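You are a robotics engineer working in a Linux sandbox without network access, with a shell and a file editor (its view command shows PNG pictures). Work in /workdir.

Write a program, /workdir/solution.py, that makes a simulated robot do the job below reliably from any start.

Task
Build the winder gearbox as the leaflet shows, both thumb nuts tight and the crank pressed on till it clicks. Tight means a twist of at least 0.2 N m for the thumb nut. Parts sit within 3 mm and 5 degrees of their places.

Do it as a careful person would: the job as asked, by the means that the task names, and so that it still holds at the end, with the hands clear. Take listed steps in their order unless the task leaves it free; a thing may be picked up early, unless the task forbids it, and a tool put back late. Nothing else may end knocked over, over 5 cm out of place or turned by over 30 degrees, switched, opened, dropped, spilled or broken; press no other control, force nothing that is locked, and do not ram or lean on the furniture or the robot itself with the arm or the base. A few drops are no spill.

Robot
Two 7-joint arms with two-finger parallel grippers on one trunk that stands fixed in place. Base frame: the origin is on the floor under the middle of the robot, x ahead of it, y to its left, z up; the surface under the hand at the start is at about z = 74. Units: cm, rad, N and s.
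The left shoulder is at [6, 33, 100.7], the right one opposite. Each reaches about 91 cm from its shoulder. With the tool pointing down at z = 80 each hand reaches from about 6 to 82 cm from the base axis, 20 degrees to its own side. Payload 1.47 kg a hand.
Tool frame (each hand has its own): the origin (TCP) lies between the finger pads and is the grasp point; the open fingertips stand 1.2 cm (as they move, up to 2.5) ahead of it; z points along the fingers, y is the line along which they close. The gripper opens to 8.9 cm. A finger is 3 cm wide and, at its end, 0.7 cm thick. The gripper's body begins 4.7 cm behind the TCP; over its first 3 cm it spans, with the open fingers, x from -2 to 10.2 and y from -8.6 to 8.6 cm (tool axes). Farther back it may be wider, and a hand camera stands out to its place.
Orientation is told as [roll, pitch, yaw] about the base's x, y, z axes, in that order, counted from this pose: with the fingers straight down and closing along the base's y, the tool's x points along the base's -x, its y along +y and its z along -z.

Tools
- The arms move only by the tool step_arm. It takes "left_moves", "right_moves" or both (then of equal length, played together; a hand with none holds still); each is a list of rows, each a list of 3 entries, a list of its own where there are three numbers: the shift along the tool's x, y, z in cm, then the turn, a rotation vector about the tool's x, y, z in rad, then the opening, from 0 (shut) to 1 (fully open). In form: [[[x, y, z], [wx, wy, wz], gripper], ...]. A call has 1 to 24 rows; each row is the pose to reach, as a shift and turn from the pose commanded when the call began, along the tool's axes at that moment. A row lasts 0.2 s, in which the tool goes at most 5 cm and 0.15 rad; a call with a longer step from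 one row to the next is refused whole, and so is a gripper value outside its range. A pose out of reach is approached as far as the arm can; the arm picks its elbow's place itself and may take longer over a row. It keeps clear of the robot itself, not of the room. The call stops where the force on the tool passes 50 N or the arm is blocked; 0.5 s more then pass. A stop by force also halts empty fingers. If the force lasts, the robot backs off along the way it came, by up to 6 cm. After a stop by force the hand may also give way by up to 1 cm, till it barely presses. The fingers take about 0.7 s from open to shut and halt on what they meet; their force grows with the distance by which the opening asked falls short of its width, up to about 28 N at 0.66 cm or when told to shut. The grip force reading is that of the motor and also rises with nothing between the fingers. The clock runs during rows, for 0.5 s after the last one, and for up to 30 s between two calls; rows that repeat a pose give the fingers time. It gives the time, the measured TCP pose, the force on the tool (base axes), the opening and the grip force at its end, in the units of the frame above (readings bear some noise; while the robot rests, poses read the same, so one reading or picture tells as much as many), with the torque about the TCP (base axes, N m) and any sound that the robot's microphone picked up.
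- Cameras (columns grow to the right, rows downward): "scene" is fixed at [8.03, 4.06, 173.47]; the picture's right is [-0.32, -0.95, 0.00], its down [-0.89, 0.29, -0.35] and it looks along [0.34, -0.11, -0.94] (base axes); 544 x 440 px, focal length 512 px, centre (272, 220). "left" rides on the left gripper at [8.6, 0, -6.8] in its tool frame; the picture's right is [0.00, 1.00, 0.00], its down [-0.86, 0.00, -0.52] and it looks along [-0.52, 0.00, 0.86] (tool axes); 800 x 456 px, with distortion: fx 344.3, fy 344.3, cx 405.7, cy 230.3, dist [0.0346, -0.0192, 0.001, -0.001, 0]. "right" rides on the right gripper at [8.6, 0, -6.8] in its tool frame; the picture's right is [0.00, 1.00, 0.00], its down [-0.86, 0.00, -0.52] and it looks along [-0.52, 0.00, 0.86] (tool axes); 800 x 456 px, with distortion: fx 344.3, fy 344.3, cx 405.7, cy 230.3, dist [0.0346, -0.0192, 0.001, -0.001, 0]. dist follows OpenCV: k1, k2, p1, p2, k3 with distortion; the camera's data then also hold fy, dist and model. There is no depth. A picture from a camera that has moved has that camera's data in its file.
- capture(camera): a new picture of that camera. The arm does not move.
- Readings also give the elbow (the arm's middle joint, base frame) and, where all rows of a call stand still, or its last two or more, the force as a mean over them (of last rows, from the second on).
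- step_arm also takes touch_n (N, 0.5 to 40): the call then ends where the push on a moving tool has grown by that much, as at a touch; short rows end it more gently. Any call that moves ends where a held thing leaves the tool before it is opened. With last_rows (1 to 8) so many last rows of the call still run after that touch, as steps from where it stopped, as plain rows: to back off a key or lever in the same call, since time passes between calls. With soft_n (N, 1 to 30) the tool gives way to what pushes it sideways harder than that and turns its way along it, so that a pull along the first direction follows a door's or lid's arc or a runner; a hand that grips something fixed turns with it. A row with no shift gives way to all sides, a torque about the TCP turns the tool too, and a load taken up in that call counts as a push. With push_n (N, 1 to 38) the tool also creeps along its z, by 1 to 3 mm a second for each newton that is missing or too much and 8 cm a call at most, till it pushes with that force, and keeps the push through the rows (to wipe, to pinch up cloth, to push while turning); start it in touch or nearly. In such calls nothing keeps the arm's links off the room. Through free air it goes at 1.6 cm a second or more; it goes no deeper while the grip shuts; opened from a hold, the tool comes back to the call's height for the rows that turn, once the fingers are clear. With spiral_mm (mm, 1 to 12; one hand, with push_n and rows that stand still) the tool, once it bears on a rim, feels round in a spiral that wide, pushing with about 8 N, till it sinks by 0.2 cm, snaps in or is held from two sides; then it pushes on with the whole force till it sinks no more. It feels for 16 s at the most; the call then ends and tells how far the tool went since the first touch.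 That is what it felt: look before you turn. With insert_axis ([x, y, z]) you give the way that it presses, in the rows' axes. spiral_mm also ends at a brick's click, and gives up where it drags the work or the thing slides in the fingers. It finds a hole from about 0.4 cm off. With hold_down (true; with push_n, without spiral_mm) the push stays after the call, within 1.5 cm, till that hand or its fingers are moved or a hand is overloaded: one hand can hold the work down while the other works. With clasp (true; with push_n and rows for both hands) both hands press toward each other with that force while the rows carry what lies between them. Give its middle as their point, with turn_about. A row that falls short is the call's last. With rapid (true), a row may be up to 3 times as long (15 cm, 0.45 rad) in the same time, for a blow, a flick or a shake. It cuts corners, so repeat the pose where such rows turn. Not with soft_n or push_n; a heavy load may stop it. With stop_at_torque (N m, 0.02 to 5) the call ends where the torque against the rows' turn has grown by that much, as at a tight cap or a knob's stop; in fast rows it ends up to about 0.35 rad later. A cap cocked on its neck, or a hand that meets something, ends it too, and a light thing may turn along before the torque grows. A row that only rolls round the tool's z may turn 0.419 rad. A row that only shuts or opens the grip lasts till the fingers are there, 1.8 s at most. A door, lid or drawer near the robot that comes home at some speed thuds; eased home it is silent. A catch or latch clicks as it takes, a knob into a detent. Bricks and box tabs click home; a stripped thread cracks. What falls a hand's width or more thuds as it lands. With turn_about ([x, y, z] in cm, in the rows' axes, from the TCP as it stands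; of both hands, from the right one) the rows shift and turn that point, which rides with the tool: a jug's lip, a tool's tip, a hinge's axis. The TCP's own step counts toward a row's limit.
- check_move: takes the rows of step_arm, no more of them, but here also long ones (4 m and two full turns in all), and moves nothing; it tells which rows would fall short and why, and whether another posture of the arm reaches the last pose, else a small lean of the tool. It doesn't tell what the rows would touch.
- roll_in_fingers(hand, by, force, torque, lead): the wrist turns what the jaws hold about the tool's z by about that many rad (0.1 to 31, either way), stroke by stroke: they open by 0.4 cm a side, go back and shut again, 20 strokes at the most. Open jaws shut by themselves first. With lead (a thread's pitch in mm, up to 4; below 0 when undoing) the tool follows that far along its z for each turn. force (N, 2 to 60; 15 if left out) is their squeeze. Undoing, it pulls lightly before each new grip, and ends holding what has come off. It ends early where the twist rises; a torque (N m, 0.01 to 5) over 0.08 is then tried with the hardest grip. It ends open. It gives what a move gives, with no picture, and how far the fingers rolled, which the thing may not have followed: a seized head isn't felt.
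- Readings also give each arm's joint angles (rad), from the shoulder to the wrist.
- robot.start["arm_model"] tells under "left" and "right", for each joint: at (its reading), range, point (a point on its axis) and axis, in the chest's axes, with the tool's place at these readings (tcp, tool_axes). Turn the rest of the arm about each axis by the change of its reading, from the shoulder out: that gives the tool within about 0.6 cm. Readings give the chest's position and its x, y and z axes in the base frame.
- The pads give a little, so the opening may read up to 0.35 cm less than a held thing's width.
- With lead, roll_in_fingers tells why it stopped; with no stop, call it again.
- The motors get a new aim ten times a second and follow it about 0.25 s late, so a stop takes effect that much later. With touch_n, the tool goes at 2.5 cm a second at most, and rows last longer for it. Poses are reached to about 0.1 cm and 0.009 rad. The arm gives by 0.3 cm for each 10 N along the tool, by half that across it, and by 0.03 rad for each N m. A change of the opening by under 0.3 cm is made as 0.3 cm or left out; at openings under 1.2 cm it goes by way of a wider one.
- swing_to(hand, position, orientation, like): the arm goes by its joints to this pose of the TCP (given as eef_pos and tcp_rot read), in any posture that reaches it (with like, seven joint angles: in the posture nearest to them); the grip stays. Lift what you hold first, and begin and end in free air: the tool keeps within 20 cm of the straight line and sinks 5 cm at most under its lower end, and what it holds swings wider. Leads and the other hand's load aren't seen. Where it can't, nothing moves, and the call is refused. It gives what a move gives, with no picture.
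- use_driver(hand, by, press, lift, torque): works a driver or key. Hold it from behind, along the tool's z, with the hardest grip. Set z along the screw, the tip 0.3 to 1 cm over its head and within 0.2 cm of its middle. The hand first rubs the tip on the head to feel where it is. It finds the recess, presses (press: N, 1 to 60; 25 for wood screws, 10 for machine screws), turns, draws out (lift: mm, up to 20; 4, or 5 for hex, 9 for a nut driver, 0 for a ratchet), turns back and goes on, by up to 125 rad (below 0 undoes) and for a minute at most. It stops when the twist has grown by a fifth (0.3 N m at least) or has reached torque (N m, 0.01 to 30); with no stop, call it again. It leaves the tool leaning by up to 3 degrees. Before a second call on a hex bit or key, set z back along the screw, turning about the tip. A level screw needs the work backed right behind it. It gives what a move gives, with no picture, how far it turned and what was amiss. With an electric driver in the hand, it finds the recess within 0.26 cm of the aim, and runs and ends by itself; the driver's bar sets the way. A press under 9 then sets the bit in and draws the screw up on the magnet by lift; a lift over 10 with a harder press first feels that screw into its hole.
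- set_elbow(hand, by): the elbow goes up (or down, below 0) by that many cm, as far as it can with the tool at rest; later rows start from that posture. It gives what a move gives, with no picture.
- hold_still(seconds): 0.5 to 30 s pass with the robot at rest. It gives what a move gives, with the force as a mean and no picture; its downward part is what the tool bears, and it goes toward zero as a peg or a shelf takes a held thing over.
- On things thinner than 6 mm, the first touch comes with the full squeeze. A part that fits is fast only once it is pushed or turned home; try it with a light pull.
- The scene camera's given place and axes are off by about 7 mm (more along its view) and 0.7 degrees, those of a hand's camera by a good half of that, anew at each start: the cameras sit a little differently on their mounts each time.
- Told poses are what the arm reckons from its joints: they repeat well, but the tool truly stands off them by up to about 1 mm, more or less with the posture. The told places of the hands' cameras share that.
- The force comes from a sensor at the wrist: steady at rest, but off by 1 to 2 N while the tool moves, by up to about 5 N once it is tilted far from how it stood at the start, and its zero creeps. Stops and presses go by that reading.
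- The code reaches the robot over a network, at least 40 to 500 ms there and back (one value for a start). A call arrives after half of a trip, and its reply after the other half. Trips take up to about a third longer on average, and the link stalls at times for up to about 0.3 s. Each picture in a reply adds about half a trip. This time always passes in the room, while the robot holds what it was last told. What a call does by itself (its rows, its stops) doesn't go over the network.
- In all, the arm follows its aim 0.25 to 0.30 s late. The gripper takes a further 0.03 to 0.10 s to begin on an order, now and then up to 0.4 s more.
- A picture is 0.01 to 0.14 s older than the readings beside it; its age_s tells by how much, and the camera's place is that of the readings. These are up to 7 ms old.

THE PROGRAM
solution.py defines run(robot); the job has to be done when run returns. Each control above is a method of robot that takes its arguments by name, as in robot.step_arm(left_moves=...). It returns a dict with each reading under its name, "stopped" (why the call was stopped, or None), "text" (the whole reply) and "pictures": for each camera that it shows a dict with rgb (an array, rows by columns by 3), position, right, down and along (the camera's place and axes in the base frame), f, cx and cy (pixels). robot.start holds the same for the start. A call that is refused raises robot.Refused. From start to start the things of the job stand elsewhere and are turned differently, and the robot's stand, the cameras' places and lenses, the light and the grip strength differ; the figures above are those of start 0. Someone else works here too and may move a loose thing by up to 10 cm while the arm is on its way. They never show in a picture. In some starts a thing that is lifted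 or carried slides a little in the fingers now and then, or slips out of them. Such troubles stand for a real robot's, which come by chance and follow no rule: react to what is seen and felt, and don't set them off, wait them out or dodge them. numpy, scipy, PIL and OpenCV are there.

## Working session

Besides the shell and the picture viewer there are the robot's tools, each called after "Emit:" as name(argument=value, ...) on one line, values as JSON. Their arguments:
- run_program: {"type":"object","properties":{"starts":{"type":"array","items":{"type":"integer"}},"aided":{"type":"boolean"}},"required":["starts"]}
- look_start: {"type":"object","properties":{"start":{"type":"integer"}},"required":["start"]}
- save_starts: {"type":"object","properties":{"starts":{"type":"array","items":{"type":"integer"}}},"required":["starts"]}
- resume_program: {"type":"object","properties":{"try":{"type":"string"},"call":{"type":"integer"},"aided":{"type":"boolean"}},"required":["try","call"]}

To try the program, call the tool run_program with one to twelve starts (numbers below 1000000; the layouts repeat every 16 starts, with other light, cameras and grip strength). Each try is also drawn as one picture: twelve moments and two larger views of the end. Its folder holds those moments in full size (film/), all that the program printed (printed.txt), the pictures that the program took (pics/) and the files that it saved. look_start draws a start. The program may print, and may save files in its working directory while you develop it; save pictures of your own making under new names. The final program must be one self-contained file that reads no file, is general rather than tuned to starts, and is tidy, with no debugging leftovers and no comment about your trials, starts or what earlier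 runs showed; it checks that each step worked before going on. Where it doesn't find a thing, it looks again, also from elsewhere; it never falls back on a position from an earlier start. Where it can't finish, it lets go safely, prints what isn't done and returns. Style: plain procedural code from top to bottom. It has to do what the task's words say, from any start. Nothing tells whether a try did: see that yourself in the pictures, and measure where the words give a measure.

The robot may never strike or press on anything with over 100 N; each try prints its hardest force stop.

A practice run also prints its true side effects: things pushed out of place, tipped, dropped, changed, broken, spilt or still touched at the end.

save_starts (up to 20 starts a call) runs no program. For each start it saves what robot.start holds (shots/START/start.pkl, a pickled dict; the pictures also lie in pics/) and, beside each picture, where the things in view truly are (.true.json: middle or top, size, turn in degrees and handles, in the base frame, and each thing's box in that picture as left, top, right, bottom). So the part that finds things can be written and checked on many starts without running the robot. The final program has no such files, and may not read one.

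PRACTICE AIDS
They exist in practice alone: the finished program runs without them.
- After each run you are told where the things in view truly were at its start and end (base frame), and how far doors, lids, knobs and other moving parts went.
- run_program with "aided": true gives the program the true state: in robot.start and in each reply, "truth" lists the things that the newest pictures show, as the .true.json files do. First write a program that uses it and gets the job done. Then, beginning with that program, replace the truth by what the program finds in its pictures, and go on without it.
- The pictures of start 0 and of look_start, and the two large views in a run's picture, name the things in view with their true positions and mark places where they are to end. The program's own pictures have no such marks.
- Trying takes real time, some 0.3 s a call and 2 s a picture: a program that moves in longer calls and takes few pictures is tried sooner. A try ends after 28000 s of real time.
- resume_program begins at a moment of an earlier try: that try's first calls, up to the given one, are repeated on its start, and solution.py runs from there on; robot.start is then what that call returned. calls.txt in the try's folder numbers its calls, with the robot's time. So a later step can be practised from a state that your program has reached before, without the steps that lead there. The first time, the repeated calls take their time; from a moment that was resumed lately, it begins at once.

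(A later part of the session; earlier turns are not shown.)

```bash
cd /workdir; cat src/10_geometry.py src/40_arm.py src/45_room.py src/50_moves.py
```

```text
"""Builds the winder gearbox: bearings, gears, spacers, plate, thumb nuts and crank."""
import cv2
import numpy as np
from scipy.optimize import least_squares
from scipy.spatial import cKDTree
from scipy.spatial.transform import Rotation

# ---------------------------------------------------------------------------------------------
# Frames (4 x 4 matrices; cm and rad)
# ---------------------------------------------------------------------------------------------

UP = np.array([0.0, 0.0, 1.0])
FINGERS_DOWN = np.diag([-1.0, 1.0, -1.0])


def unit(v):
    return np.asarray(v, float) / max(np.linalg.norm(v), 1e-9)


def wrap(angle):
    return (angle + np.pi) % (2 * np.pi) - np.pi


def cross(a, b):
    return np.array([a[1] * b[2] - a[2] * b[1], a[2] * b[0] - a[0] * b[2], a[0] * b[1] - a[1] * b[0]])


def turn(rotvec):
    return cv2.Rodrigues(np.asarray(rotvec, float))[0]


def rotvec_of(R):
    return Rotation.from_matrix(R).as_rotvec()


def turn_between(a, b):
    """The shortest rotation that takes the unit vector a to the unit vector b."""
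    axis = cross(a, b)
    if np.linalg.norm(axis) < 1e-9 and a @ b < 0:
        return turn(np.pi * unit(cross(a, [0.6, 0.8, 0.1])))
    return turn(unit(axis) * np.arctan2(np.linalg.norm(axis), a @ b))


def angle_between(a, b):
    return np.arctan2(np.linalg.norm(cross(a, b)), a @ b)


def heading(v):
    return np.arctan2(v[1], v[0])


def level(angle):
    return np.array([np.cos(angle), np.sin(angle), 0.0])


def frame(place=(0, 0, 0), axes=None):
    T = np.eye(4)
    T[:3, 3] = place
    if axes is not None:
        T[:3, :3] = axes
    return T


def inverse(T):
    return frame(-T[:3, :3].T @ T[:3, 3], T[:3, :3].T)


def apply(T, points):
    return np.asarray(points, float) @ T[:3, :3].T + T[:3, 3]


def shifted(T, by):
    return frame(T[:3, 3] + by, T[:3, :3])


def turned(T, R, pivot):
    return frame(pivot + R @ (T[:3, 3] - pivot), R @ T[:3, :3])


def mean_pose(poses):
    poses = np.array(poses)
    return frame(poses[:, :3, 3].mean(0), Rotation.from_matrix(poses[:, :3, :3]).mean().as_matrix())


def tool_axes(yaw, lean=(0, 0, 0)):
    """Fingers down and turned by yaw, then leaned by a level rotation vector."""
    return turn(lean) @ turn(UP * yaw) @ FINGERS_DOWN


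def yaw_and_lean(axes):
    lean = turn_between(UP, -axes[:, 2])
    return heading((lean.T @ axes @ FINGERS_DOWN)[:, 0]), rotvec_of(lean)


# ---------------------------------------------------------------------------------------------
# The arms' kinematics. Postures come in batches: one row of seven joint angles each.
# ---------------------------------------------------------------------------------------------

HANDS = ("left", "right")
OTHER = {"left": "right", "right": "left"}
SIDE = {"left": 1.0, "right": -1.0}
state = {}


def load_arms(start):
    state["arms"] = {}
    for hand in HANDS:
        told, chest = start["arm_model"][hand], np.array(start["chest position"])
        axes = np.array([unit(a) for a in told["axis"]])
        state["arms"][hand] = {
            "at": np.array(told["at"]), "range": np.array(told["range"]).T, "axes": axes,
            "points": np.array(told["point"]) + chest, "skews": np.array([np.cross(np.eye(3), a) for a in axes]),
            "tool": frame(told["tcp"] + chest, Rotation.from_matrix(np.array(told["tool_axes"]).T).as_matrix())}


def shoulder(hand):
    return state["arms"][hand]["points"][0]


def forward(hand, postures):
    """The joints' axes and points, and the tool's pose, for each posture."""
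    arm = state["arms"][hand]
    change = np.atleast_2d(postures) - arm["at"]
    R, t = np.tile(np.eye(3), (len(change), 1, 1)), np.zeros((len(change), 3))
    axes, points = [], []
    for axis, point, K, angle in zip(arm["axes"], arm["points"], arm["skews"], change.T[:, :, None, None]):
        axes.append(R @ axis)
        points.append(R @ point + t)
        R = R @ (np.eye(3) + np.sin(angle) * K + (1 - np.cos(angle)) * (K @ K))
        t = points[-1] - R @ point
    tools = np.tile(np.eye(4), (len(change), 1, 1))
    tools[:, :3, :3], tools[:, :3, 3] = R @ arm["tool"][:3, :3], R @ arm["tool"][:3, 3] + t
    return np.stack(axes, 1), np.stack(points, 1), tools


def solve(hand, goals, postures, swivels=None, rounds=25):
    """Postures near the given ones that reach the goals, and which of them do. A swivel is the slope
    of the elbow's axis: 0 with the elbow upright, above 0 with the elbow leaning to the right."""
    low, high = state["arms"][hand]["range"]
    goals, q = np.reshape(goals, (-1, 4, 4)), np.array(np.atleast_2d(postures), float)
    for _ in range(rounds):
        axes, points, tools = forward(hand, q)
        twist = Rotation.from_matrix(goals[:, :3, :3] @ tools[:, :3, :3].transpose(0, 2, 1)).as_rotvec()
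        miss = np.c_[(goals[:, :3, 3] - tools[:, :3, 3]) / 30, twist]
        J = np.concatenate([np.cross(axes, tools[:, None, :3, 3] - points) / 30, axes], 2)
        if swivels is not None:
            miss = np.c_[miss, swivels - axes[:, 3, 2]]
            J = np.concatenate([J, np.cross(axes, axes[:, 3:4])[:, :, 2:] * (np.arange(7) < 3)[:, None]], 2)
        if np.abs(miss).max() < 1e-4:
            break
        step = (J @ np.linalg.solve(J.transpose(0, 2, 1) @ J + 1e-3 * np.eye(J.shape[2]), miss[:, :, None]))[:, :, 0]
        q += step / np.maximum(np.abs(step).max(1, keepdims=True) / 0.4, 1)
        q[:, 3] = np.maximum(q[:, 3], 0.3)
    q[:, 6] = wrap(q[:, 6])
    inside = ((q > low + 0.08) & (q < high - 0.08)).all(1) & (q[:, 3] > 0.62)
    return q, inside & (np.abs(miss).max(1) < 2e-3)


def postures_for(hand, goals, swivels):
    """Elbow-up postures for the goals, and which of the goals can be reached."""
    goals = np.reshape(goals, (-1, 4, 4))
    arm = goals[:, :3, 3] - 17 * goals[:, :3, 2] - shoulder(hand)
    way = np.arctan2(arm[:, 1], arm[:, 0])
    far = np.clip((np.hypot(arm[:, 0], arm[:, 1]) - 40) / 30, -0.6, 1)
    upright = np.einsum("nij,nj->ni", np.array([turn_between(-z, UP) for z in goals[:, :3, 2]]), goals[:, :3, 0])
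    spin = wrap(np.arctan2(upright[:, 1], upright[:, 0]) - way)
    guess = np.c_[-SIDE[hand] * way, 0.1 + 0.8 * far, 0 * way, 2.3 - 1.2 * far, 0 * way, 0.9 + 0 * way, SIDE[hand] * spin]
    q, _ = solve(hand, goals, guess, np.zeros(len(goals)), 12)
    return solve(hand, goals, q, np.broadcast_to(swivels, len(goals)))
# ---------------------------------------------------------------------------------------------
# The room as a map of heights, and what of the robot would touch it
# ---------------------------------------------------------------------------------------------

MAP_CORNER, MAP_CELL, MAP_SIZE = np.array([5.0, -75.0]), 0.25, (440, 560)
MAP_X, MAP_Y = np.meshgrid(*[MAP_CORNER[k] + MAP_CELL * np.arange(MAP_SIZE[k]) for k in (0, 1)], indexing="ij")


def cells(points):
    index = np.round((points[..., :2] - MAP_CORNER) / MAP_CELL).astype(int)
    return np.clip(index[..., 0], 0, MAP_SIZE[0] - 1), np.clip(index[..., 1], 0, MAP_SIZE[1] - 1)


def footprint(points):
    hull = cv2.convexHull(np.round((points[:, :2] - MAP_CORNER) / MAP_CELL * 16)[:, ::-1].astype(np.int32))
    return cv2.fillConvexPoly(np.zeros(MAP_SIZE, np.uint8), hull, 1, cv2.LINE_8, 4)


def widened(image, by):
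    size = 2 * int(round(by / MAP_CELL)) + 1
    return cv2.dilate(image, cv2.getStructuringElement(cv2.MORPH_ELLIPSE if by < 2.5 else cv2.MORPH_RECT, (size, size)))


def room_without(*left_out, clutter=True):
    """The heights of all that stands on the table, but for the parts given."""
    heights = np.maximum(state["tall"], state["clutter"] * clutter).astype(np.float32)
    shapes = [(part["pose"], BULK[part["kind"]]) for part in state["parts"]
              if part["pose"] is not None and not any(part is p for p in left_out)]
    if "base" in state:
        shapes.append((state["base"], [SOLE, BLOCK] + STUDS))
    for T, pieces in shapes:
        for piece in pieces:
            points = apply(T, piece)
            heights = np.maximum(heights, footprint(points) * np.float32(points[:, 2].max()))
    return {0: heights}


def heights_at(room, points, margin):
    if margin not in room:
        room[margin] = widened(room[0], margin)
    return room[margin][cells(points)]


def gripper_points(width):
    """Points on the gripper's skin in the tool frame."""
    points = []
    for number, (low, high) in enumerate(gripper_boxes(width)):
        counts = np.ceil((high - low) / (0.75 if number in (0, 5) else 1.7)).astype(int) + 1
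        grid = np.stack(np.meshgrid(*[np.linspace(*span) for span in zip(low, high, counts)]), -1).reshape(-1, 3)
        points.append(grid[(np.isclose(grid, low) | np.isclose(grid, high)).any(1)])
    return np.vstack(points)


def tools_clear(room, tools, points, margin, gap=0.12):
    """Which tool poses keep these points of the tool frame off the table, the wall and all things."""
    placed = points @ tools[:, :3, :3].transpose(0, 2, 1) + tools[:, None, :3, 3]
    floor = np.maximum(heights_at(room, placed, margin) + margin, TABLE_Z + gap)
    return ((placed[..., 2] > floor) & (placed[..., 1] > state["wall"] + 1.0 + margin)).all(1)


def arm_balls(hand, postures):
    """Balls that hold the arm from its elbow to its flange and, the last three, the gripper; and their radii."""
    axes, points, tools = forward(hand, postures)
    elbow, wrist, flange = points[:, 3], points[:, 5], points[:, 6]
    out, forearm = SIDE[hand] * axes[:, 3], -SIDE[hand] * axes[:, 4]
    balls = [elbow, elbow + 9 * out, wrist - 26 * forearm + 6 * out, wrist - 18 * forearm, wrist - 9 * forearm,
             wrist, wrist + 6.5 * SIDE[hand] * axes[:, 5], flange - 7 * tools[:, :3, 2], flange]
    balls += [tools[:, :3] @ point for point in ([0, 0, -9, 1], [8.8, 0, -8.3, 1], [0, 0, -1.5, 1])]
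    return np.stack(balls, 1), np.array([6.5, 5.5, 5.5, 5.5, 5.5, 5.0, 4.8, 5.0, 4.5, 6.5, 3.0, 5.0])


def arm_clearance(room, hand, postures, other=None):
    """How far each posture keeps the arm from the room and from the other arm, parked or in the posture given."""
    balls, radii = arm_balls(hand, postures)
    others = arm_balls(OTHER[hand], state["parked"][OTHER[hand]] if other is None else other)[0]
    apart = (np.linalg.norm(balls[:, :, None] - others[:, None], axis=3) - radii).min(2)
    free = np.minimum(balls[..., 2] - np.maximum(heights_at(room, balls, 5.0), TABLE_Z), balls[..., 1] - state["wall"])
    return np.minimum((apart - radii).min(1), (free - radii)[:, :-3].min(1))


def gap_to_gripper(points, width):
    """The least distance of points of the tool frame from the gripper."""
    low, high = gripper_boxes(width).transpose(1, 0, 2)
    points = np.reshape(points, (-1, 1, 3))
    return np.linalg.norm(np.maximum(np.maximum(low - points, points - high), 0), axis=2).min()
# ---------------------------------------------------------------------------------------------
# Moving
# ---------------------------------------------------------------------------------------------

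OPEN = 8.9
SWIVELS = {"left": (0.0, 0.2, -0.2, 0.4, -0.4), "right": (-0.1, -0.25, -0.4, -0.55, 0.1, 0.3)}
PARKED = {"left": frame((33, 40, 104), tool_axes(-np.pi / 2)), "right": frame((33, -33, 104), tool_axes(np.pi / 2))}


class Trouble(Exception):
    """A step did not work; another attempt may."""


class Refusal(Trouble):
    """The robot would not make a move."""


def call(control, hand, aim, /, **arguments):
    """Runs a control that moves one hand and keeps track of its commanded pose, which is known more
    finely than its joints read. Returns why the call stopped, if it did."""
    try:
        state["now"] = getattr(state["robot"], control)(**arguments)
    except state["robot"].Refused as refusal:
        raise Refusal(f"{control} was refused: {refusal}")
    stopped, before = state["now"]["stopped"], state["aim"][hand]
    state["heard"] += "".join(line for line in state["now"]["text"].splitlines() if line.startswith("heard"))
    if stopped and "touch_n" in arguments:
        way = aim[:3, 3] - before[:3, 3]
        share = (tool(hand)[:3, 3] - before[:3, 3]) @ way / max(way @ way, 1e-6)
        aim = frame(before[:3, 3] + share * way, before[:3, :3] @ turn(share * rotvec_of(before[:3, :3].T @ aim[:3, :3])))
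    elif "push_n" in arguments:
        aim = backed(aim, (aim[:3, 3] - tool(hand)[:3, 3]) @ aim[:3, 2])
    known = not stopped or "touch_n" in arguments
    state["aim"][hand] = aim if known and np.linalg.norm(aim[:3, 3] - tool(hand)[:3, 3]) < 0.8 else tool(hand)
    for holder in [h for h in state["held"] if opening(h) < 0.5]:
        part = state["held"].pop(holder)["part"]
        part["last seen"] = tool(holder)[:3, 3]
        raise Trouble(f"the {part['kind']} has slipped out of the fingers")
    return stopped


def reading(hand, name):
    return np.array(state["now"][f"{hand}_{name}"], float)


def tool(hand):
    return frame(reading(hand, "eef_pos"), Rotation.from_euler("xyz", reading(hand, "tcp_rot")).as_matrix() @ FINGERS_DOWN)


def joints(hand):
    return reading(hand, "joint angles")


def opening(hand):
    return float(reading(hand, "grip_width"))


def backed(T, by):
    return shifted(T, -by * T[:3, 2])


def play(hand, poses, **guards):
    """One row for each pose. Returns why it stopped, if it did."""
    grip = float(np.clip((state["asked"][hand] + 0.05) / 8.95, 0, 1)) if state["asked"][hand] else 0.0
    steps = [inverse(state["aim"][hand]) @ T for T in poses]
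    rows = [[T[:3, 3].tolist(), rotvec_of(T[:3, :3]).tolist(), grip] for T in steps]
    return call("step_arm", hand, poses[-1], **{hand + "_moves": rows}, **guards)


def rest(hand, rows=1, **guards):
    return play(hand, [state["aim"][hand]] * rows, **guards)


def set_fingers(hand, width):
    state["asked"][hand] = width
    rest(hand)


def glide(hand, goal, pace=3.0, **guards):
    """Goes straight to a pose, by about pace cm a row. Returns why it stopped, if it did."""
    start = state["aim"][hand]
    way = inverse(start) @ goal
    shift, twist = way[:3, 3], rotvec_of(way[:3, :3])
    count = int(np.clip(np.ceil(max(np.linalg.norm(shift) / pace, np.linalg.norm(twist) / 0.1)), 1, 24))
    return play(hand, [start @ frame(shift * k / count, turn(twist * k / count)) for k in range(1, count + 1)], **guards)


def rise(hand, by):
    glide(hand, shifted(state["aim"][hand], UP * by), 2.0)


def pick_postures(room, hand, goals):
    """For each goal a posture that keeps the arm clear, and which goals have one."""
    goals = np.reshape(goals, (-1, 4, 4))
    postures, found = np.zeros((len(goals), 7)), np.zeros(len(goals), bool)
    wanted = np.linalg.norm(goals[:, :3, 3] - 17 * goals[:, :3, 2] - shoulder(hand), axis=1) < 78
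    for margin, swivel in [(m, s) for m in (3.0, 1.2) for s in SWIVELS[hand]]:
        todo = np.flatnonzero(wanted & ~found)
        if len(todo):
            postures[todo], reached = postures_for(hand, goals[todo], swivel)
            found[todo] = reached & (arm_clearance(room, hand, postures[todo]) > margin)
    return postures, found


def way_clear(room, hand, start, end, points):
    postures = np.linspace(start, end, 30)
    tools = forward(hand, postures)[2]
    clearance = arm_clearance(room, hand, postures, joints(OTHER[hand]))
    away = np.linalg.norm(tools[:, None, :3, 3] - tools[[0, -1], :3, 3], axis=2).min(1)
    return (clearance.min() > min(1.0, clearance[[0, -1]].min() - 0.05) and tools_clear(room, tools[away > 0.7], points, 0.25).all()
            and tools_clear(room, tools[away > 4], points, 1.5, 1.5).all())


def plan_route(room, hand, start, end, points):
    """The postures to swing through: the end alone, or one or two higher ones before it."""
    if way_clear(room, hand, start, end, points):
        return [end]
    seeds = np.repeat(np.linspace(start, end, 3), 3, 0)
    axes, _, tools = forward(hand, seeds)
    goals = [shifted(T, rise * (UP + 0.4 * unit(([40, 10 * SIDE[hand], 0] - T[:3, 3]) * [1, 1, 0])))
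             for T, rise in zip(tools, (4, 10, 18) * 3)]
    stops = [start, end] + [np.array([0.45, 0.15, 0, 1.55, 0, 1.45, q[6]]) for q in (start, end)]
    for swivels in (axes[:, 3, 2], axes[:, 3, 2] + 0.3 * SIDE[hand]):
        postures, reached = solve(hand, goals, seeds, swivels)
        stops += list(postures[reached])
    between = range(2, len(stops))
    routes = [(0, a, 1) for a in between] + [(0, a, b, 1) for a in between for b in between if a != b]
    legs = {}
    for route in sorted(routes, key=lambda r: (np.linalg.norm(np.diff([stops[k] for k in r], axis=0), axis=1) + 0.7).sum()):
        for a, b in zip(route, route[1:]):
            if (a, b) not in legs:
                legs[a, b] = way_clear(room, hand, stops[a], stops[b], points)
            if not legs[a, b]:
                break
        else:
            return [stops[k] for k in route[1:]]
    raise Trouble(f"the {hand} hand has no clear way")


def swing(hand, goal, posture, halvings=3):
    """Goes by the joints to a pose; by halves where the way is long or is refused."""
    start = joints(hand)
    if np.abs(posture - start).max() < 2.8:
        angles = Rotation.from_matrix(goal[:3, :3] @ FINGERS_DOWN).as_euler("xyz")
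        try:
            stopped = call("swing_to", hand, goal, hand=hand, position=goal[:3, 3].tolist(), orientation=angles.tolist(),
                           like=posture.tolist())
        except Refusal:
            if halvings == 0:
                raise
        else:
            if stopped:
                raise Trouble(f"the {hand} hand was stopped on its way")
            return
    middle = (start + posture) / 2
    swing(hand, forward(hand, middle)[2][0], middle, max(halvings - 1, 0))
    swing(hand, goal, posture, max(halvings - 1, 0))


def load_of(hand):
    """Points of what the hand holds, in the tool frame."""
    held = state["held"].get(hand)
    return apply(held["pose"], body_of(held["part"]["kind"])[::3]) if held else np.zeros((0, 3))


def travel(hand, goal, posture=None):
    """Swings the hand to a pose by a way that is clear."""
    room = room_without()
    if posture is None:
        postures, found = pick_postures(room, hand, goal)
        if not found[0]:
            raise Trouble(f"the {hand} hand cannot reach its goal")
        posture = postures[0]
    route = plan_route(room, hand, joints(hand), posture, np.vstack([gripper_points(opening(hand)), load_of(hand)]))
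    for posture, T in zip(route, list(forward(hand, route)[2][:-1]) + [goal]):
        swing(hand, T, posture)


def park(hand):
    if np.linalg.norm(tool(hand)[:3, 3] - PARKED[hand][:3, 3]) > 3:
        travel(hand, PARKED[hand], state["parked"][hand])


def look(hand):
    """A picture by the hand's camera, whose told place also gives the tool's pose more finely than its reading."""
    picture = state["robot"].capture(camera=hand)["pictures"][hand]
    view = make_view(picture, state["correction"][hand], state["balance"][hand], tool(hand), opening(hand))
    state["mounts"][hand].append(inverse(tool(hand)) @ view["told"])
    view["tool"] = view["told"] @ inverse(mean_pose(state["mounts"][hand]))
    return view
```

```bash
cd /workdir; cat src/55_survey.py src/60_fetching.py
```

```text
# ---------------------------------------------------------------------------------------------
# Looking over the table
# ---------------------------------------------------------------------------------------------

COUNTS = {"plate": 1, "double gear": 1, "crank gear": 1, "crank": 1, "spool pinion": 1,
          "bearing": 6, "thumb nut": 2, "spacer": 2}
LOOKOUTS = {"right": [(48, -33, np.pi / 2), (33, -12, -0.1), (35, -15, -np.pi / 2), (58, -15, -np.pi / 2)],
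            "left": [(42, 42, -np.pi / 2), (62, 30, -np.pi / 2), (33, 12, 0.1), (42, 8, np.pi / 2)]}
CLOSER_LOOKS = [(66, -33), (40, -38), (33, -15), (60, -10), (82, -35), (35, 15), (55, 12), (45, 35), (68, 25), (82, 18)]


def tour(hand):
    """Pictures of the table from high up."""
    views = []
    park(OTHER[hand])
    for x, y, yaw in LOOKOUTS[hand]:
        travel(hand, frame((x, y, 104), tool_axes(yaw)))
        views.append(look(hand))
    return views


def look_around(hand, point, count, distance=13.0, spread=0.0):
    """Pictures of a point from poses that are as unlike one another as the arm can manage."""
    outward = cross(unit((point - shoulder(hand)) * [1, 1, 0]), UP)
    leans = [0 * UP] + [turn(UP * way) @ outward * size for size in (0.35, 0.65) for way in (0, 1.2, -1.2)]
    goals = np.array([frame(point, tool_axes(yaw, lean)) @ frame((0, aside, -distance - 8 * np.linalg.norm(lean)))
                      for lean in leans for yaw in np.pi / 2 + np.arange(8) * np.pi / 4 for aside in (-spread, spread)])
    room = room_without()
    goals = goals[tools_clear(room, goals, gripper_points(opening(hand)), 2.0, 10.0)]
    postures, found = pick_postures(room, hand, goals)
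    goals, postures, chosen, views = goals[found], postures[found], [0], []
    if len(goals) == 0:
        return views
    while len(chosen) < min(count, len(goals)):
        likeness = np.einsum("nij,mij->nm", goals[:, :3, :3], goals[chosen, :3, :3]).max(1)
        likeness += 0.02 * (-1) ** len(chosen) * np.einsum("ni,ni->n", goals[:, :3, 1], goals[:, :3, 3] - point)
        chosen.append(np.argmin(likeness + 4 * goals[:, 2, 2] * (len(chosen) == 1)))
    park(OTHER[hand])
    for k in sorted(chosen, key=lambda k: postures[k, 6] * np.sign(-joints(hand)[6])):
        travel(hand, goals[k], postures[k])
        views.append(look(hand))
    return views


def map_room(views):
    """Where the table is bare and where the wall runs. Large things at the back are leaflets that lean back."""
    ground = np.stack([MAP_X, MAP_Y, np.full(MAP_SIZE, TABLE_Z)], -1)
    bare = np.zeros(MAP_SIZE, np.uint8)
    for view in views:
        pixels = project(view, ground)
        bare |= (in_picture(view, pixels) & ((ground - view["pose"][:3, 3]) @ view["pose"][:3, 2] > 1)
                 & (sample(widened(hidden_mask(view), 2.0), pixels) == 0)
                 & (sample(cv2.blur(colour_map(view, "green"), (3, 3)), pixels) > 0.6))
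    _, labels, stats, _ = cv2.connectedComponentsWithStats(cv2.morphologyEx(bare, cv2.MORPH_OPEN, np.ones((5, 5))))
    bare = labels == 1 + np.argmax(stats[1:, cv2.CC_STAT_AREA])
    edge = np.percentile(MAP_Y[0, bare[bare.sum(1) > 80].argmax(1)], 30)
    front = np.percentile(MAP_X[bare[:, bare.sum(0) > 40].argmax(0), 0], 30)
    table = (MAP_Y > edge) & (MAP_X > front)
    sheets = cv2.morphologyEx((table & ~bare & (MAP_X > front + 33)).astype(np.uint8), cv2.MORPH_OPEN, np.ones((57, 57)))
    behind = np.cumsum(np.maximum.accumulate(sheets, 0), 0) * MAP_CELL
    tall = np.where(behind > 0, TABLE_Z + np.minimum(1.0 + 1.6 * behind, 28), 0).astype(np.float32)
    state.update(wall=edge - 1.5, bare=bare, table=table, tall=tall)


def on_base(places):
    return (np.abs(apply(inverse(state["base"]), places))[..., :2] < [11.3, 4.8]).all(-1)


def free_place_test():
    """Tells for places whether a loose part not yet known may be there."""
    known = [middle_of(p["kind"], p["pose"]) for p in state["parts"] if p["pose"] is not None]

    def allowed(places):
        spots = cells(places)
        free = state["table"][spots] & (state["tall"][spots] == 0) & ~on_base(places)
        for middle in known:
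            free &= np.linalg.norm((places - middle)[:, :2], axis=1) > 2.0
        return free
    return allowed


def lost_parts():
    held = [h["part"] for h in state["held"].values()]
    return [p for p in state["parts"] if p["pose"] is None and not any(p is h for h in held)]


def list_parts(views):
    """Gives a pose to each lost part that the views show."""
    for kind in COUNTS:
        missing = [p for p in lost_parts() if p["kind"] == kind]
        if missing and views:
            known = [(p["pose"], BULK[p["kind"]]) for p in state["parts"] if p["placed"]]
            masked = [dict(view, maps=dict(view["maps"], fingers=hidden_mask(view, known))) for view in views]
            for part, (T, score) in zip(missing, find_parts(masked, kind, len(missing), free_place_test())):
                if score > 0.5:
                    part["pose"] = T


def map_clutter():
    """All else that covers the table is taken to be low things, which the fingers should avoid."""
    other = (state["table"] & ~state["bare"]).astype(np.uint8)
    shapes = [apply(p["pose"], body_of(p["kind"])) for p in state["parts"] if p["pose"] is not None]
    for points in shapes + [apply(state["base"], SOLE)]:
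        other[widened(footprint(points), 1.0) > 0] = 0
    state["clutter"] = cv2.morphologyEx(other, cv2.MORPH_OPEN, np.ones((5, 5))) * np.float32(TABLE_Z + 2.1)


def survey():
    views = {hand: tour(hand) for hand in ("right", "left")}
    for hand in HANDS:
        state["balance"][hand] = white_balance(views[hand])
        for view in views[hand]:
            view["rgb"] *= np.float32(state["balance"][hand])
    map_room(views["left"] + views["right"])
    bases = [T for T in map(spot_base, views["left"] + views["right"]) if T is not None]
    for hand, x, y in [("left", 48, 5), ("right", 48, -15), ("right", 66, -15), ("right", 35, -15), ("left", 62, 15)]:
        if not bases:
            bases = [T for T in map(spot_base, look_around(hand, np.array([x, y, TABLE_Z]), 2, 22)) if T is not None]
    if not bases:
        raise Trouble("the base is not to be seen")
    state["base"] = bases[0]
    for hand in HANDS:
        for distance in (14, 17, 21):
            views[hand] += look_around(hand, apply(state["base"], [0, DOT_SIDE / 2, BLOCK_TOP]), 4, distance, 6.0)
            found = calibrate(views[hand])
            if found:
                break
        else:
            raise Trouble(f"the {hand} camera does not find the base")
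        state["correction"][hand], state["base by"][hand] = found
        for view in views[hand]:
            view.update(pose=view["told"] @ state["correction"][hand], maps={})
    state["base"] = state["base by"]["right"]
    map_room(views["left"] + views["right"])
    list_parts(views["left"] + views["right"])
    search()
    map_clutter()


def review(view):
    """Forgets the places of loose parts that this view shows to be bare table, and looks for lost parts in it."""
    for part in state["parts"]:
        if part["pose"] is not None and not part["placed"]:
            points = apply(part["pose"], inner_points(part["kind"]))
            pixels, depth = project(view, points), (points - view["pose"][:3, 3]) @ view["pose"][:3, 2]
            if depth.min() > 3 and (in_picture(view, pixels) * sample(colour_map(view, "green"), pixels[None])[0]).mean() > 0.6:
                part.update({"pose": None, "last seen": points.mean(0)})
    list_parts([view])


def search():
    """Looks for each loose part whose place is not known: where it was last seen, then all over the table."""
    for part in lost_parts():
        if "last seen" in part:
            point, views = np.append(part.pop("last seen")[:2], TABLE_Z), []
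            for hand in sorted(HANDS, key=lambda h: np.linalg.norm(point - shoulder(h))):
                for count in (1, 3):
                    if part["pose"] is None:
                        views += look_around(hand, point, count, 20.0)
                        list_parts(views)
    if lost_parts():
        views = tour("right") + tour("left")
        for view in views:
            review(view)
        list_parts(views)
    for x, y in CLOSER_LOOKS:
        if lost_parts():
            list_parts(look_around("left" if y > 0 else "right", np.array([x, y, TABLE_Z]), 2, 20.0))


def begin(robot):
    nothing = np.zeros(MAP_SIZE, np.float32)
    state.update({"robot": robot, "now": robot.start, "tall": nothing, "clutter": nothing, "base by": {}, "held": {}, "heard": "",
                  "parts": [{"kind": kind, "pose": None, "placed": False, "misses": 0}
                            for kind in COUNTS for _ in range(COUNTS[kind])],
                  "asked": dict.fromkeys(HANDS, OPEN), "balance": dict.fromkeys(HANDS, 1.0),
                  "correction": dict.fromkeys(HANDS, np.eye(4)), "mounts": {hand: [] for hand in HANDS}})
    load_arms(robot.start)
    state["aim"] = {hand: tool(hand) for hand in HANDS}
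    state["parked"] = {hand: postures_for(hand, PARKED[hand], SWIVELS[hand][0])[0][0] for hand in HANDS}
    balls, radii = arm_balls("right", joints("right"))
    state["wall"] = min(-50.0, (balls[0, :, 1] - radii).min() - 0.5, tool("right")[1, 3] - 12)
# ---------------------------------------------------------------------------------------------
# Taking a part, and getting it upright into a hand that can fit it
# ---------------------------------------------------------------------------------------------

# From above: the part's width between the fingers, and the fingertips' height over its underside.
TOP_GRIPS = {"bearing": (2.6, 0.24), "thumb nut": (2.7, 0.3), "spacer": (1.6, 2.0), "spool pinion": (1.4, 3.2),
             "double gear": (0.97, 4.7), "crank gear": (0.97, 4.9), "plate": (4.4, 0.15), "crank": (2.0, 0.5)}
# A part that lies: its width between the fingers, and the point between them.
SIDE_GRIPS = {"spacer": (1.6, (0, 0, 0.2)), "spool pinion": (2.7, (0, 0, 1.1)), "double gear": (5.15, (0, 0, 1.7)),
              "crank gear": (5.15, (0, 0, 2.95)), "crank": (1.46, (4.2, 0, 3.9))}
PLAY, RELEASE, HOVER, MEETING_BACK, CARRY_Z = 1.3, 0.8, 11.0, 10.0, TABLE_Z + 8.5


def lies(kind, T):
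    return kind == "crank" or T[2, 2] < 0.45


def top_grip(kind, spin, pitch=0.0):
    """The tool's pose in the part's frame: turned by spin about its axis, and pitched about the closing line."""
    width, tips = TOP_GRIPS[kind]
    aside = np.clip(2.6 * pitch, -0.9, 0.9) if kind in ("bearing", "thumb nut") else 0.5 * (kind == "crank")
    dip = (1.5 - abs(aside)) * np.sin(abs(pitch))
    rise = tips + 0.5 * dip if kind in GEARS else max(tips, 0.15 + dip)
    return frame(rise * UP, tool_axes(spin) @ turn([0, pitch, 0])) @ frame((aside, 0, -fingertip(width)))


def grip_choices(kind, T):
    """The ways to take a part that rests at T, as (tool pose, width, whether it is then held ready to fit)."""
    if lies(kind, T):
        width, point = SIDE_GRIPS[kind]
        middle, choices = apply(T, point), []
        floor = apply(T, body_of(kind))[:, 2].min()
        for pitch in (0, 0.25, -0.25, 0.5, -0.5):
            for yaw in heading(T[:3, 2]) + np.array([0, np.pi]):
                axes = tool_axes(yaw) @ turn([0, pitch, 0])
                depth = min(1.1, (middle[2] - max(floor, TABLE_Z) - 0.2 - 1.5 * abs(np.sin(pitch))) / np.cos(pitch))
                if depth > 0.35:
                    choices.append((backed(frame(middle, axes), fingertip(width) - depth), width, False))
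        return choices
    spins = (0, np.pi) if kind == "plate" else np.arange(24) * np.pi / 12
    grips = [(T @ top_grip(kind, spin, pitch), TOP_GRIPS[kind][0], pitch == 0) for spin in spins
             for pitch in (0, 0.15, -0.15, 0.3, -0.3, 0.45, -0.45, 0.6, -0.6, 0.8, -0.8)]
    return [grip for grip in grips if grip[0][2, 2] < -0.55]


def reachable(room, hand, goals, widths, margin, back=HOVER):
    """Which goals the hand can go to along its fingers, and for those the posture at the beginning of that way."""
    good = np.ones(len(goals), bool)
    for width, by in [(w, 0) for w in widths] + [(widths[-1], back * k / 3) for k in (1, 2, 3)]:
        good[good] = tools_clear(room, goals[good] @ frame((0, 0, -by)), gripper_points(width), margin, 0.05)
    postures = np.zeros((len(goals), 7))
    if good.any():
        low, found = pick_postures(room, hand, goals[good])
        high, also = solve(hand, goals[good] @ frame((0, 0, -back)), low, forward(hand, low)[0][:, 3, 2])
        postures[good] = high
        good[good] = found & also & (arm_clearance(room, hand, high) > 1.0)
    return good, postures


def fitting_poses(hand, kind, place):
    """The tool's poses with a part, held from above, in its place (base frame), and postures above them."""
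    spins = {"crank": [0.0], "thumb nut": np.arange(12) * np.pi / 6}.get(kind, [0.0, np.pi])
    goals = np.array([state["base by"][hand] @ frame(place) @ top_grip(kind, spin) for spin in spins])
    room = {0: np.maximum(state["tall"], state["clutter"])}
    good, postures = reachable(room, hand, goals, [OPEN / 2], 0.5, 9.0)
    if kind == "thumb nut":
        good = np.all([np.roll(good, k) for k in range(6)], 0) & (SIDE[hand] * postures[:, 6] > -0.35)
    return goals[good], postures[good]


def grip_options(part, fitters):
    """All ways to take a part that are in reach and clear, the best first, as (hand, tool pose, width, posture,
    what must follow)."""
    kind = part["kind"]
    choices = grip_choices(kind, part["pose"])
    goals, width = np.array([c[0] for c in choices]), choices[0][1]
    options = {}
    for doubt, (clutter, margin) in enumerate([(True, 1.25), (True, 0.5), (False, 0.5), (False, 0.25)]):
        room = room_without(part, clutter=clutter)
        for hand in HANDS:
            good, postures = reachable(room, hand, goals, [width, width + PLAY], margin)
            for k in np.flatnonzero(good):
                if choices[k][2] and hand in fitters:
                    sequel = "fit"
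                else:
                    sequel = "hand over" if lies(kind, part["pose"]) and OTHER[hand] in fitters else "put down"
                cost = ({"fit": 0, "hand over": 0, "put down": 12}[sequel] + 2.0 * doubt + 5 * np.arccos(min(1, -goals[k, 2, 2]))
                        + 0.25 * np.abs(postures[k] - joints(hand)).max() + 0.5 * abs(abs(postures[k, 6]) - 1.5)
                        + 0.04 * np.linalg.norm(goals[k, :3, 3] - shoulder(hand)))
                options.setdefault((hand, k), (cost, hand, goals[k], width, postures[k], sequel))
        if any(option[-1] != "put down" for option in options.values()):
            break
    return sorted(options.values(), key=lambda option: option[0])


def grip_point(kind, sideways):
    return np.array(SIDE_GRIPS[kind][1] if sideways else TOP_GRIPS[kind][1] * UP, float)


def carried_along(kind, grip, old, new, sideways):
    """The grip that was planned on a part at pose old, for the part at pose new."""
    if sideways:
        change = turn(UP * wrap(heading(new[:3, 2]) - heading(old[:3, 2])))
    elif kind in ("plate", "crank"):
        change = new[:3, :3] @ old[:3, :3].T
    else:
        change = turn_between(old[:3, 2], new[:3, 2])
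    point = grip_point(kind, sideways)
    return shifted(turned(grip, change, apply(old, point)), apply(new, point) - apply(old, point))


def check_place(part, views):
    """Makes sure that a loose part is where it was, and measures its pose anew."""
    kind, old = part["kind"], part["pose"]
    T, share = refine(views, kind, old, 0.4)
    found = share > 0.5 and refine(views[-1:], kind, T, 0.05)[1] > 0.45
    part.update({"pose": T if found else None, "last seen": middle_of(kind, old)})
    review(views[-1])
    if not found or part["pose"] is None:
        raise Trouble(f"the {kind} is not where it was")


def grasp(hand, part, T, width, **about):
    """Shuts the fingers on a part at pose T and notes how it sits in them."""
    kind = part["kind"]
    set_fingers(hand, 0)
    found = opening(hand)
    if not -0.45 < found - width < 0.25:
        set_fingers(hand, min(OPEN, max(found, width) + PLAY))
        raise Trouble(f"the fingers met {found:.1f} cm where the {kind} has {width:.1f}")
    pose = inverse(mean_pose([state["aim"][hand], tool(hand)])) @ T
    point = apply(pose, grip_point(kind, about["sideways"]))
    pose = turned(pose, turn_between(pose[:3, 2], unit(pose[:3, 2] * [1, 0, 1])), point)
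    if kind == "plate":
        pose = turned(pose, turn_between(pose[:3, 0], unit(pose[:3, 0] * [1, 0, 1])), point)
    state["held"][hand] = dict(about, part=part, pose=shifted(pose, [0, -point[1], 0]), width=found, tries=0)
    part["pose"] = None


def lift_clear(hand):
    """Raises what the hand holds above all that may stand on the table."""
    lowest = apply(state["aim"][hand], load_of(hand))[:, 2].min()
    if lowest < CARRY_Z:
        rise(hand, CARRY_Z - lowest)


def pick_up(part, hand, grip, width, posture, sequel):
    kind, planned = part["kind"], part["pose"]
    sideways = lies(kind, planned)
    park(OTHER[hand])
    set_fingers(hand, width + PLAY)
    travel(hand, backed(grip, HOVER), posture)
    views = [look(hand)]
    check_place(part, views)
    near = min(fingertip(width) - apply(inverse(grip) @ planned, body_of(kind))[:, 2].min() + 1.5, HOVER - 2)
    if glide(hand, backed(carried_along(kind, grip, planned, part["pose"], sideways), near)):
        raise Trouble(f"the hand was stopped above the {kind}")
    views.append(look(hand))
    check_place(part, views)
    T = part["pose"]
    grip = carried_along(kind, grip, planned, T, sideways)
    glide(hand, backed(grip, near - 1.0))
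    if glide(hand, grip, 0.25, touch_n=3.5):
        raise Trouble(f"the fingers met something at the {kind}")
    grasp(hand, part, T, width, sideways=sideways, sequel=sequel, rest=T, sure=T[2, 2] > 0.999)
    lift_clear(hand)


def fit_in_view(view, kind, T, doubt, reaches, pivot, blockers=()):
    """Fits a part, its teeth too, with the doubts along the tool's axes."""
    phases = np.arange(0, 2 * np.pi / TEETH[kind] - 0.01, np.pi / 24) if kind in TEETH else [0.0]
    fits = [fit_pose([view], kind, T @ frame(axes=turn(UP * phase)), doubt, reaches, view["tool"][:3, :3], pivot, blockers)
            for phase in phases]
    return max(fits, key=lambda fit: fit[1])[:2]


def see_held(hand, view):
    """Measures how the part sits in the fingers: as it was taken, unless the picture clearly shows otherwise."""
    held = state["held"][hand]
    kind, guess = held["part"]["kind"], view["tool"] @ held["pose"]
    pivot = apply(guess, grip_point(kind, held["sideways"]))
    spin = 0.1 if kind in TEETH else 0.002
    twists = (spin, 0.03) if held["sideways"] else (0.002, spin)
    T, share = fit_in_view(view, kind, guess, (0.2, 0.1, 0.003, twists[0], 0.001, twists[1]), (5, 3, 2), pivot)
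    loose = (0.5, 0.1, 0.5, twists[0], 0.15, twists[1])
    slid, fits = fit_in_view(view, kind, guess, loose, (14, 9, 5, 3, 2), pivot)
    for down, pitch in [(d, p) for d in (0, 0.4, 0.9) for p in (0, 0.15, -0.15, 0.35, -0.35)]:
        if max(share, fits) < 0.7:
            start = shifted(turned(guess, turn(view["tool"][:3, 1] * pitch), pivot), -down * UP)
            slid, fits = max((slid, fits), fit_in_view(view, kind, start, loose, (7, 4, 2, 2), pivot), key=lambda fit: fit[1])
    moved = np.linalg.norm(apply(slid @ inverse(T), pivot) - pivot) > 0.3 or angle_between(slid[:3, 2], T[:3, 2]) > 0.06
    if fits > share + (-0.03 if fits > 0.7 else 0.12) and (moved or share < 0.4 or not held["sure"]):
        T, share = slid, fits
    if share < 0.4:
        raise Trouble(f"the {kind} does not sit in the fingers as it should")
    held["pose"] = inverse(view["tool"]) @ T


def lower(hand, z, pace=0.12, force=4):
    """Goes straight down to a height of the TCP, or till it touches. Returns how far it is still above."""
    glide(hand, shifted(state["aim"][hand], UP * (z - state["aim"][hand][2, 3])), pace, touch_n=force)
    return tool(hand)[2, 3] - z


def let_go(hand, T, by=PLAY):
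    held = state["held"].pop(hand)
    held["part"]["pose"] = T
    set_fingers(hand, min(OPEN, opening(hand) + by))
    return held["part"]


def goal_for(hand, target, nominal):
    """The tool's pose that puts the held part at the target, with the tool turned much as in nominal."""
    held = state["held"][hand]
    axes = turn_between(nominal[:3, :3] @ held["pose"][:3, 2], target[:3, 2]) @ nominal[:3, :3]
    if held["part"]["kind"] in ("plate", "crank"):
        off = np.arcsin(cross(axes @ held["pose"][:3, 0], target[:3, 0]) @ target[:3, 2])
        axes = turn(target[:3, 2] * off * np.sign(axes @ held["pose"][:3, 0] @ target[:3, 0])) @ axes
    return frame(target[:3, 3] - axes @ held["pose"][:3, 3], axes)


def free_spots(radius):
    """Places on the bare table with so much room around them, the handiest for both arms first."""
    free = (state["bare"] & (room_without()[0] == 0)).astype(np.uint8)
    room = cv2.distanceTransform(free, cv2.DIST_L2, 5)[::12, ::12] * MAP_CELL
    spots = np.stack([MAP_X, MAP_Y, np.full(MAP_SIZE, TABLE_Z)], -1)[::12, ::12][room > radius]
    cost = np.linalg.norm(spots - [42, 0, TABLE_Z], axis=1) - 3 * np.minimum(room[room > radius] - radius, 3)
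    return spots[np.argsort(cost)]


def put_down(hand, fitters):
    """Sets the held part on a free place from which it can be taken better, standing if it is held from above."""
    held = state["held"][hand]
    part, kind = held["part"], held["part"]["kind"]
    axes = held["rest"][:3, :3] if held["sideways"] else np.eye(3)
    body = body_of(kind) @ axes.T
    middle = np.append((body.min(0) + body.max(0))[:2] / 2, body[:, 2].min())
    rests = np.array([frame(axes=turn(UP * spin)) @ frame(-middle, axes) for spin in np.arange(12) * np.pi / 6])
    room = room_without()
    for spot in free_spots(min(np.linalg.norm((body - middle)[:, :2], axis=1).max() + 2.0, 6.0))[:40]:
        targets = frame(spot) @ rests
        goals = targets @ inverse(held["pose"])
        good, postures = reachable(room, hand, goals, [held["width"] + PLAY], 0.5)
        good &= tools_clear(room, goals, load_of(hand), 1.0, -0.1)
        if good.any():
            k = np.argmin(np.abs(postures - joints(hand)).max(1) + 99 * ~good)
            options = grip_options(dict(part, pose=targets[k]), fitters) if fitters else [(0, "fit")]
            if options and options[0][-1] != "put down":
                break
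    else:
        raise Trouble(f"there is no free place for the {kind}")
    travel(hand, backed(goals[k], HOVER), postures[k])
    glide(hand, shifted(goals[k], 3 * UP))
    try:
        see_held(hand, look(hand))
    except Trouble:
        held["sure"] = False
    goal = goal_for(hand, targets[k], goals[k])
    glide(hand, shifted(goal, 2 * UP))
    lower(hand, goal[2, 3] + 0.5, 0.3, 3)
    lower(hand, goal[2, 3] - 0.8, 0.07, 2)
    let_go(hand, targets[k])
    glide(hand, backed(state["aim"][hand], 2.5), 0.6)
    glide(hand, backed(state["aim"][hand], HOVER - 2.5))


def meetings(giver):
    """Ways in which the other hand can take the held part along its axis, as (the giver's pose and posture,
    the taker's pose and its posture before it), the best first."""
    held, taker = state["held"][giver], OTHER[giver]
    kind = held["part"]["kind"]
    width, room, found = TOP_GRIPS[kind][0], room_without(), []
    grips = []
    for spin in [0.0] if kind == "crank" else heading(held["pose"][1, :2]) + np.pi / 2 + np.arange(4) * np.pi / 2:
        grip = top_grip(kind, spin)
        gap = min(gap_to_gripper(apply(held["pose"] @ backed(grip, by), gripper_points(width + wide)), held["width"] + more)
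                  for by in (0, 1.5) for wide, more in ((PLAY, 0), (0, RELEASE)))
        if gap > 0.1:
            grips.append(grip)
    along = -held["pose"][:3, 2]
    middle, across = unit(UP + along), unit(along - UP)
    inner = np.array([middle, across, cross(middle, across)])
    poses = []
    for way, tip in [(w, t) for w in (0, 0.5, -0.5) for t in (0, 0.3, -0.3)]:
        side = level(SIDE[giver] * np.pi / 2 + way)
        outer = turn(tip * cross(UP, side)) @ np.array([-UP, side, cross(-UP, side)]).T
        poses += [frame((x, y, z), outer @ inner) for x in (34, 42, 50) for y in (-10, 0, 10) for z in (85, 89, 94)]
    poses = np.array(poses)
    poses = poses[tools_clear(room, poses, np.vstack([gripper_points(held["width"] + PLAY), load_of(giver)]), 1.5, 2.0)]
    postures, good = pick_postures(room, giver, poses)
    poses, postures = poses[good], postures[good]
    for grip in grips:
        goals = poses @ held["pose"] @ grip
        good, before = reachable(room, taker, goals, [width + PLAY], 1.5, MEETING_BACK)
        good &= arm_clearance(room, taker, before, postures) > 0.5
        for k in np.flatnonzero(good):
            cost = (0.25 * poses[k, 2, 3] + np.abs(postures[k, 4:]).sum() / 3 + np.abs(before[k, 4:]).sum() / 3
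                    + 3 * (heights_at(room, poses[k, :3, 3], 3.0) > 0))
            found.append((cost, poses[k], postures[k], goals[k], before[k]))
    return [meeting[1:] for meeting in sorted(found, key=lambda meeting: meeting[0])]


def hand_over(giver, fitters):
    """Gives a part that is held sideways to the other hand, which takes it along its axis."""
    held, taker = state["held"][giver], OTHER[giver]
    part, kind = held["part"], held["part"]["kind"]
    width, point = TOP_GRIPS[kind][0], grip_point(kind, False)
    see_held(giver, look(giver))
    options = meetings(giver)
    if not options:
        raise Trouble(f"the hands cannot meet over the {kind}")
    pose, posture, grip, before = options[0]
    park(taker)
    set_fingers(taker, width + PLAY)
    travel(giver, pose, posture)
    old = pose @ held["pose"]
    see_held(giver, look(giver))
    planned = pose @ held["pose"]
    grip = carried_along(kind, grip, old, planned, False)
    travel(taker, backed(grip, MEETING_BACK), before)
    glide(taker, backed(grip, height_of(kind) - point[2] + 1.5))
    view = look(taker)
    fingers = [(pose, box_corners(gripper_boxes(held["width"])[:11]))]
    T, share = fit_in_view(view, kind, planned, (0.3, 0.3, 0.1, 0.02, 0.02, 0.1 if kind in TEETH else 0.02), (8, 4, 2, 2),
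                           apply(planned, point), fingers)
    if share < 0.4:
        raise Trouble(f"the {taker} camera does not find the {kind} in the other hand")
    grip = carried_along(kind, grip, planned, T, False)
    glide(taker, backed(grip, height_of(kind) - point[2] + 0.6))
    if glide(taker, grip, 0.2, touch_n=3.5) and np.linalg.norm(tool(taker)[:3, 3] - grip[:3, 3]) > 0.3:
        raise Trouble(f"the fingers met something at the {kind}")
    grasp(taker, part, T, width, sideways=False, sequel="fit" if taker in fitters else "put down", sure=False)
    let_go(giver, None, RELEASE)
    glide(giver, backed(state["aim"][giver], 9), 1.0)
    park(giver)


def fetch(kind, place):
    """Gets a part of this kind upright into a hand that can fit it in this place, and returns that hand."""
    fitters = [hand for hand in HANDS if len(fitting_poses(hand, kind, place)[0])]
    if not fitters:
        raise Trouble(f"no hand reaches the place of the {kind}")
    for _ in range(5):
        if not state["held"]:
            search()
            loose = [p for p in state["parts"] if p["kind"] == kind and not p["placed"] and p["pose"] is not None]
            loose = [p for p in loose if on_base(p["pose"][:3, 3])] or loose
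            for part in sorted(loose, key=lambda p: (p["misses"], np.linalg.norm(p["pose"][:3, 3] - state["base"][:3, 3]))):
                options = grip_options(part, fitters)
                if options:
                    part["misses"] += 1
                    pick_up(part, *options[min(len(options) - 1, (part["misses"] - 1) ** 2)][1:])
                    part["misses"] = 0
                    break
            else:
                raise Trouble(f"no {kind} is to be had")
        (hand, held), = state["held"].items()
        held["tries"] += 1
        if held["sequel"] == "fit" and held["tries"] <= 3:
            return hand
        if held["sequel"] == "hand over" and held["tries"] <= 2:
            hand_over(hand, fitters)
        else:
            put_down(hand, fitters)
    raise Trouble(f"the {kind} could not be got upright into a hand")
```

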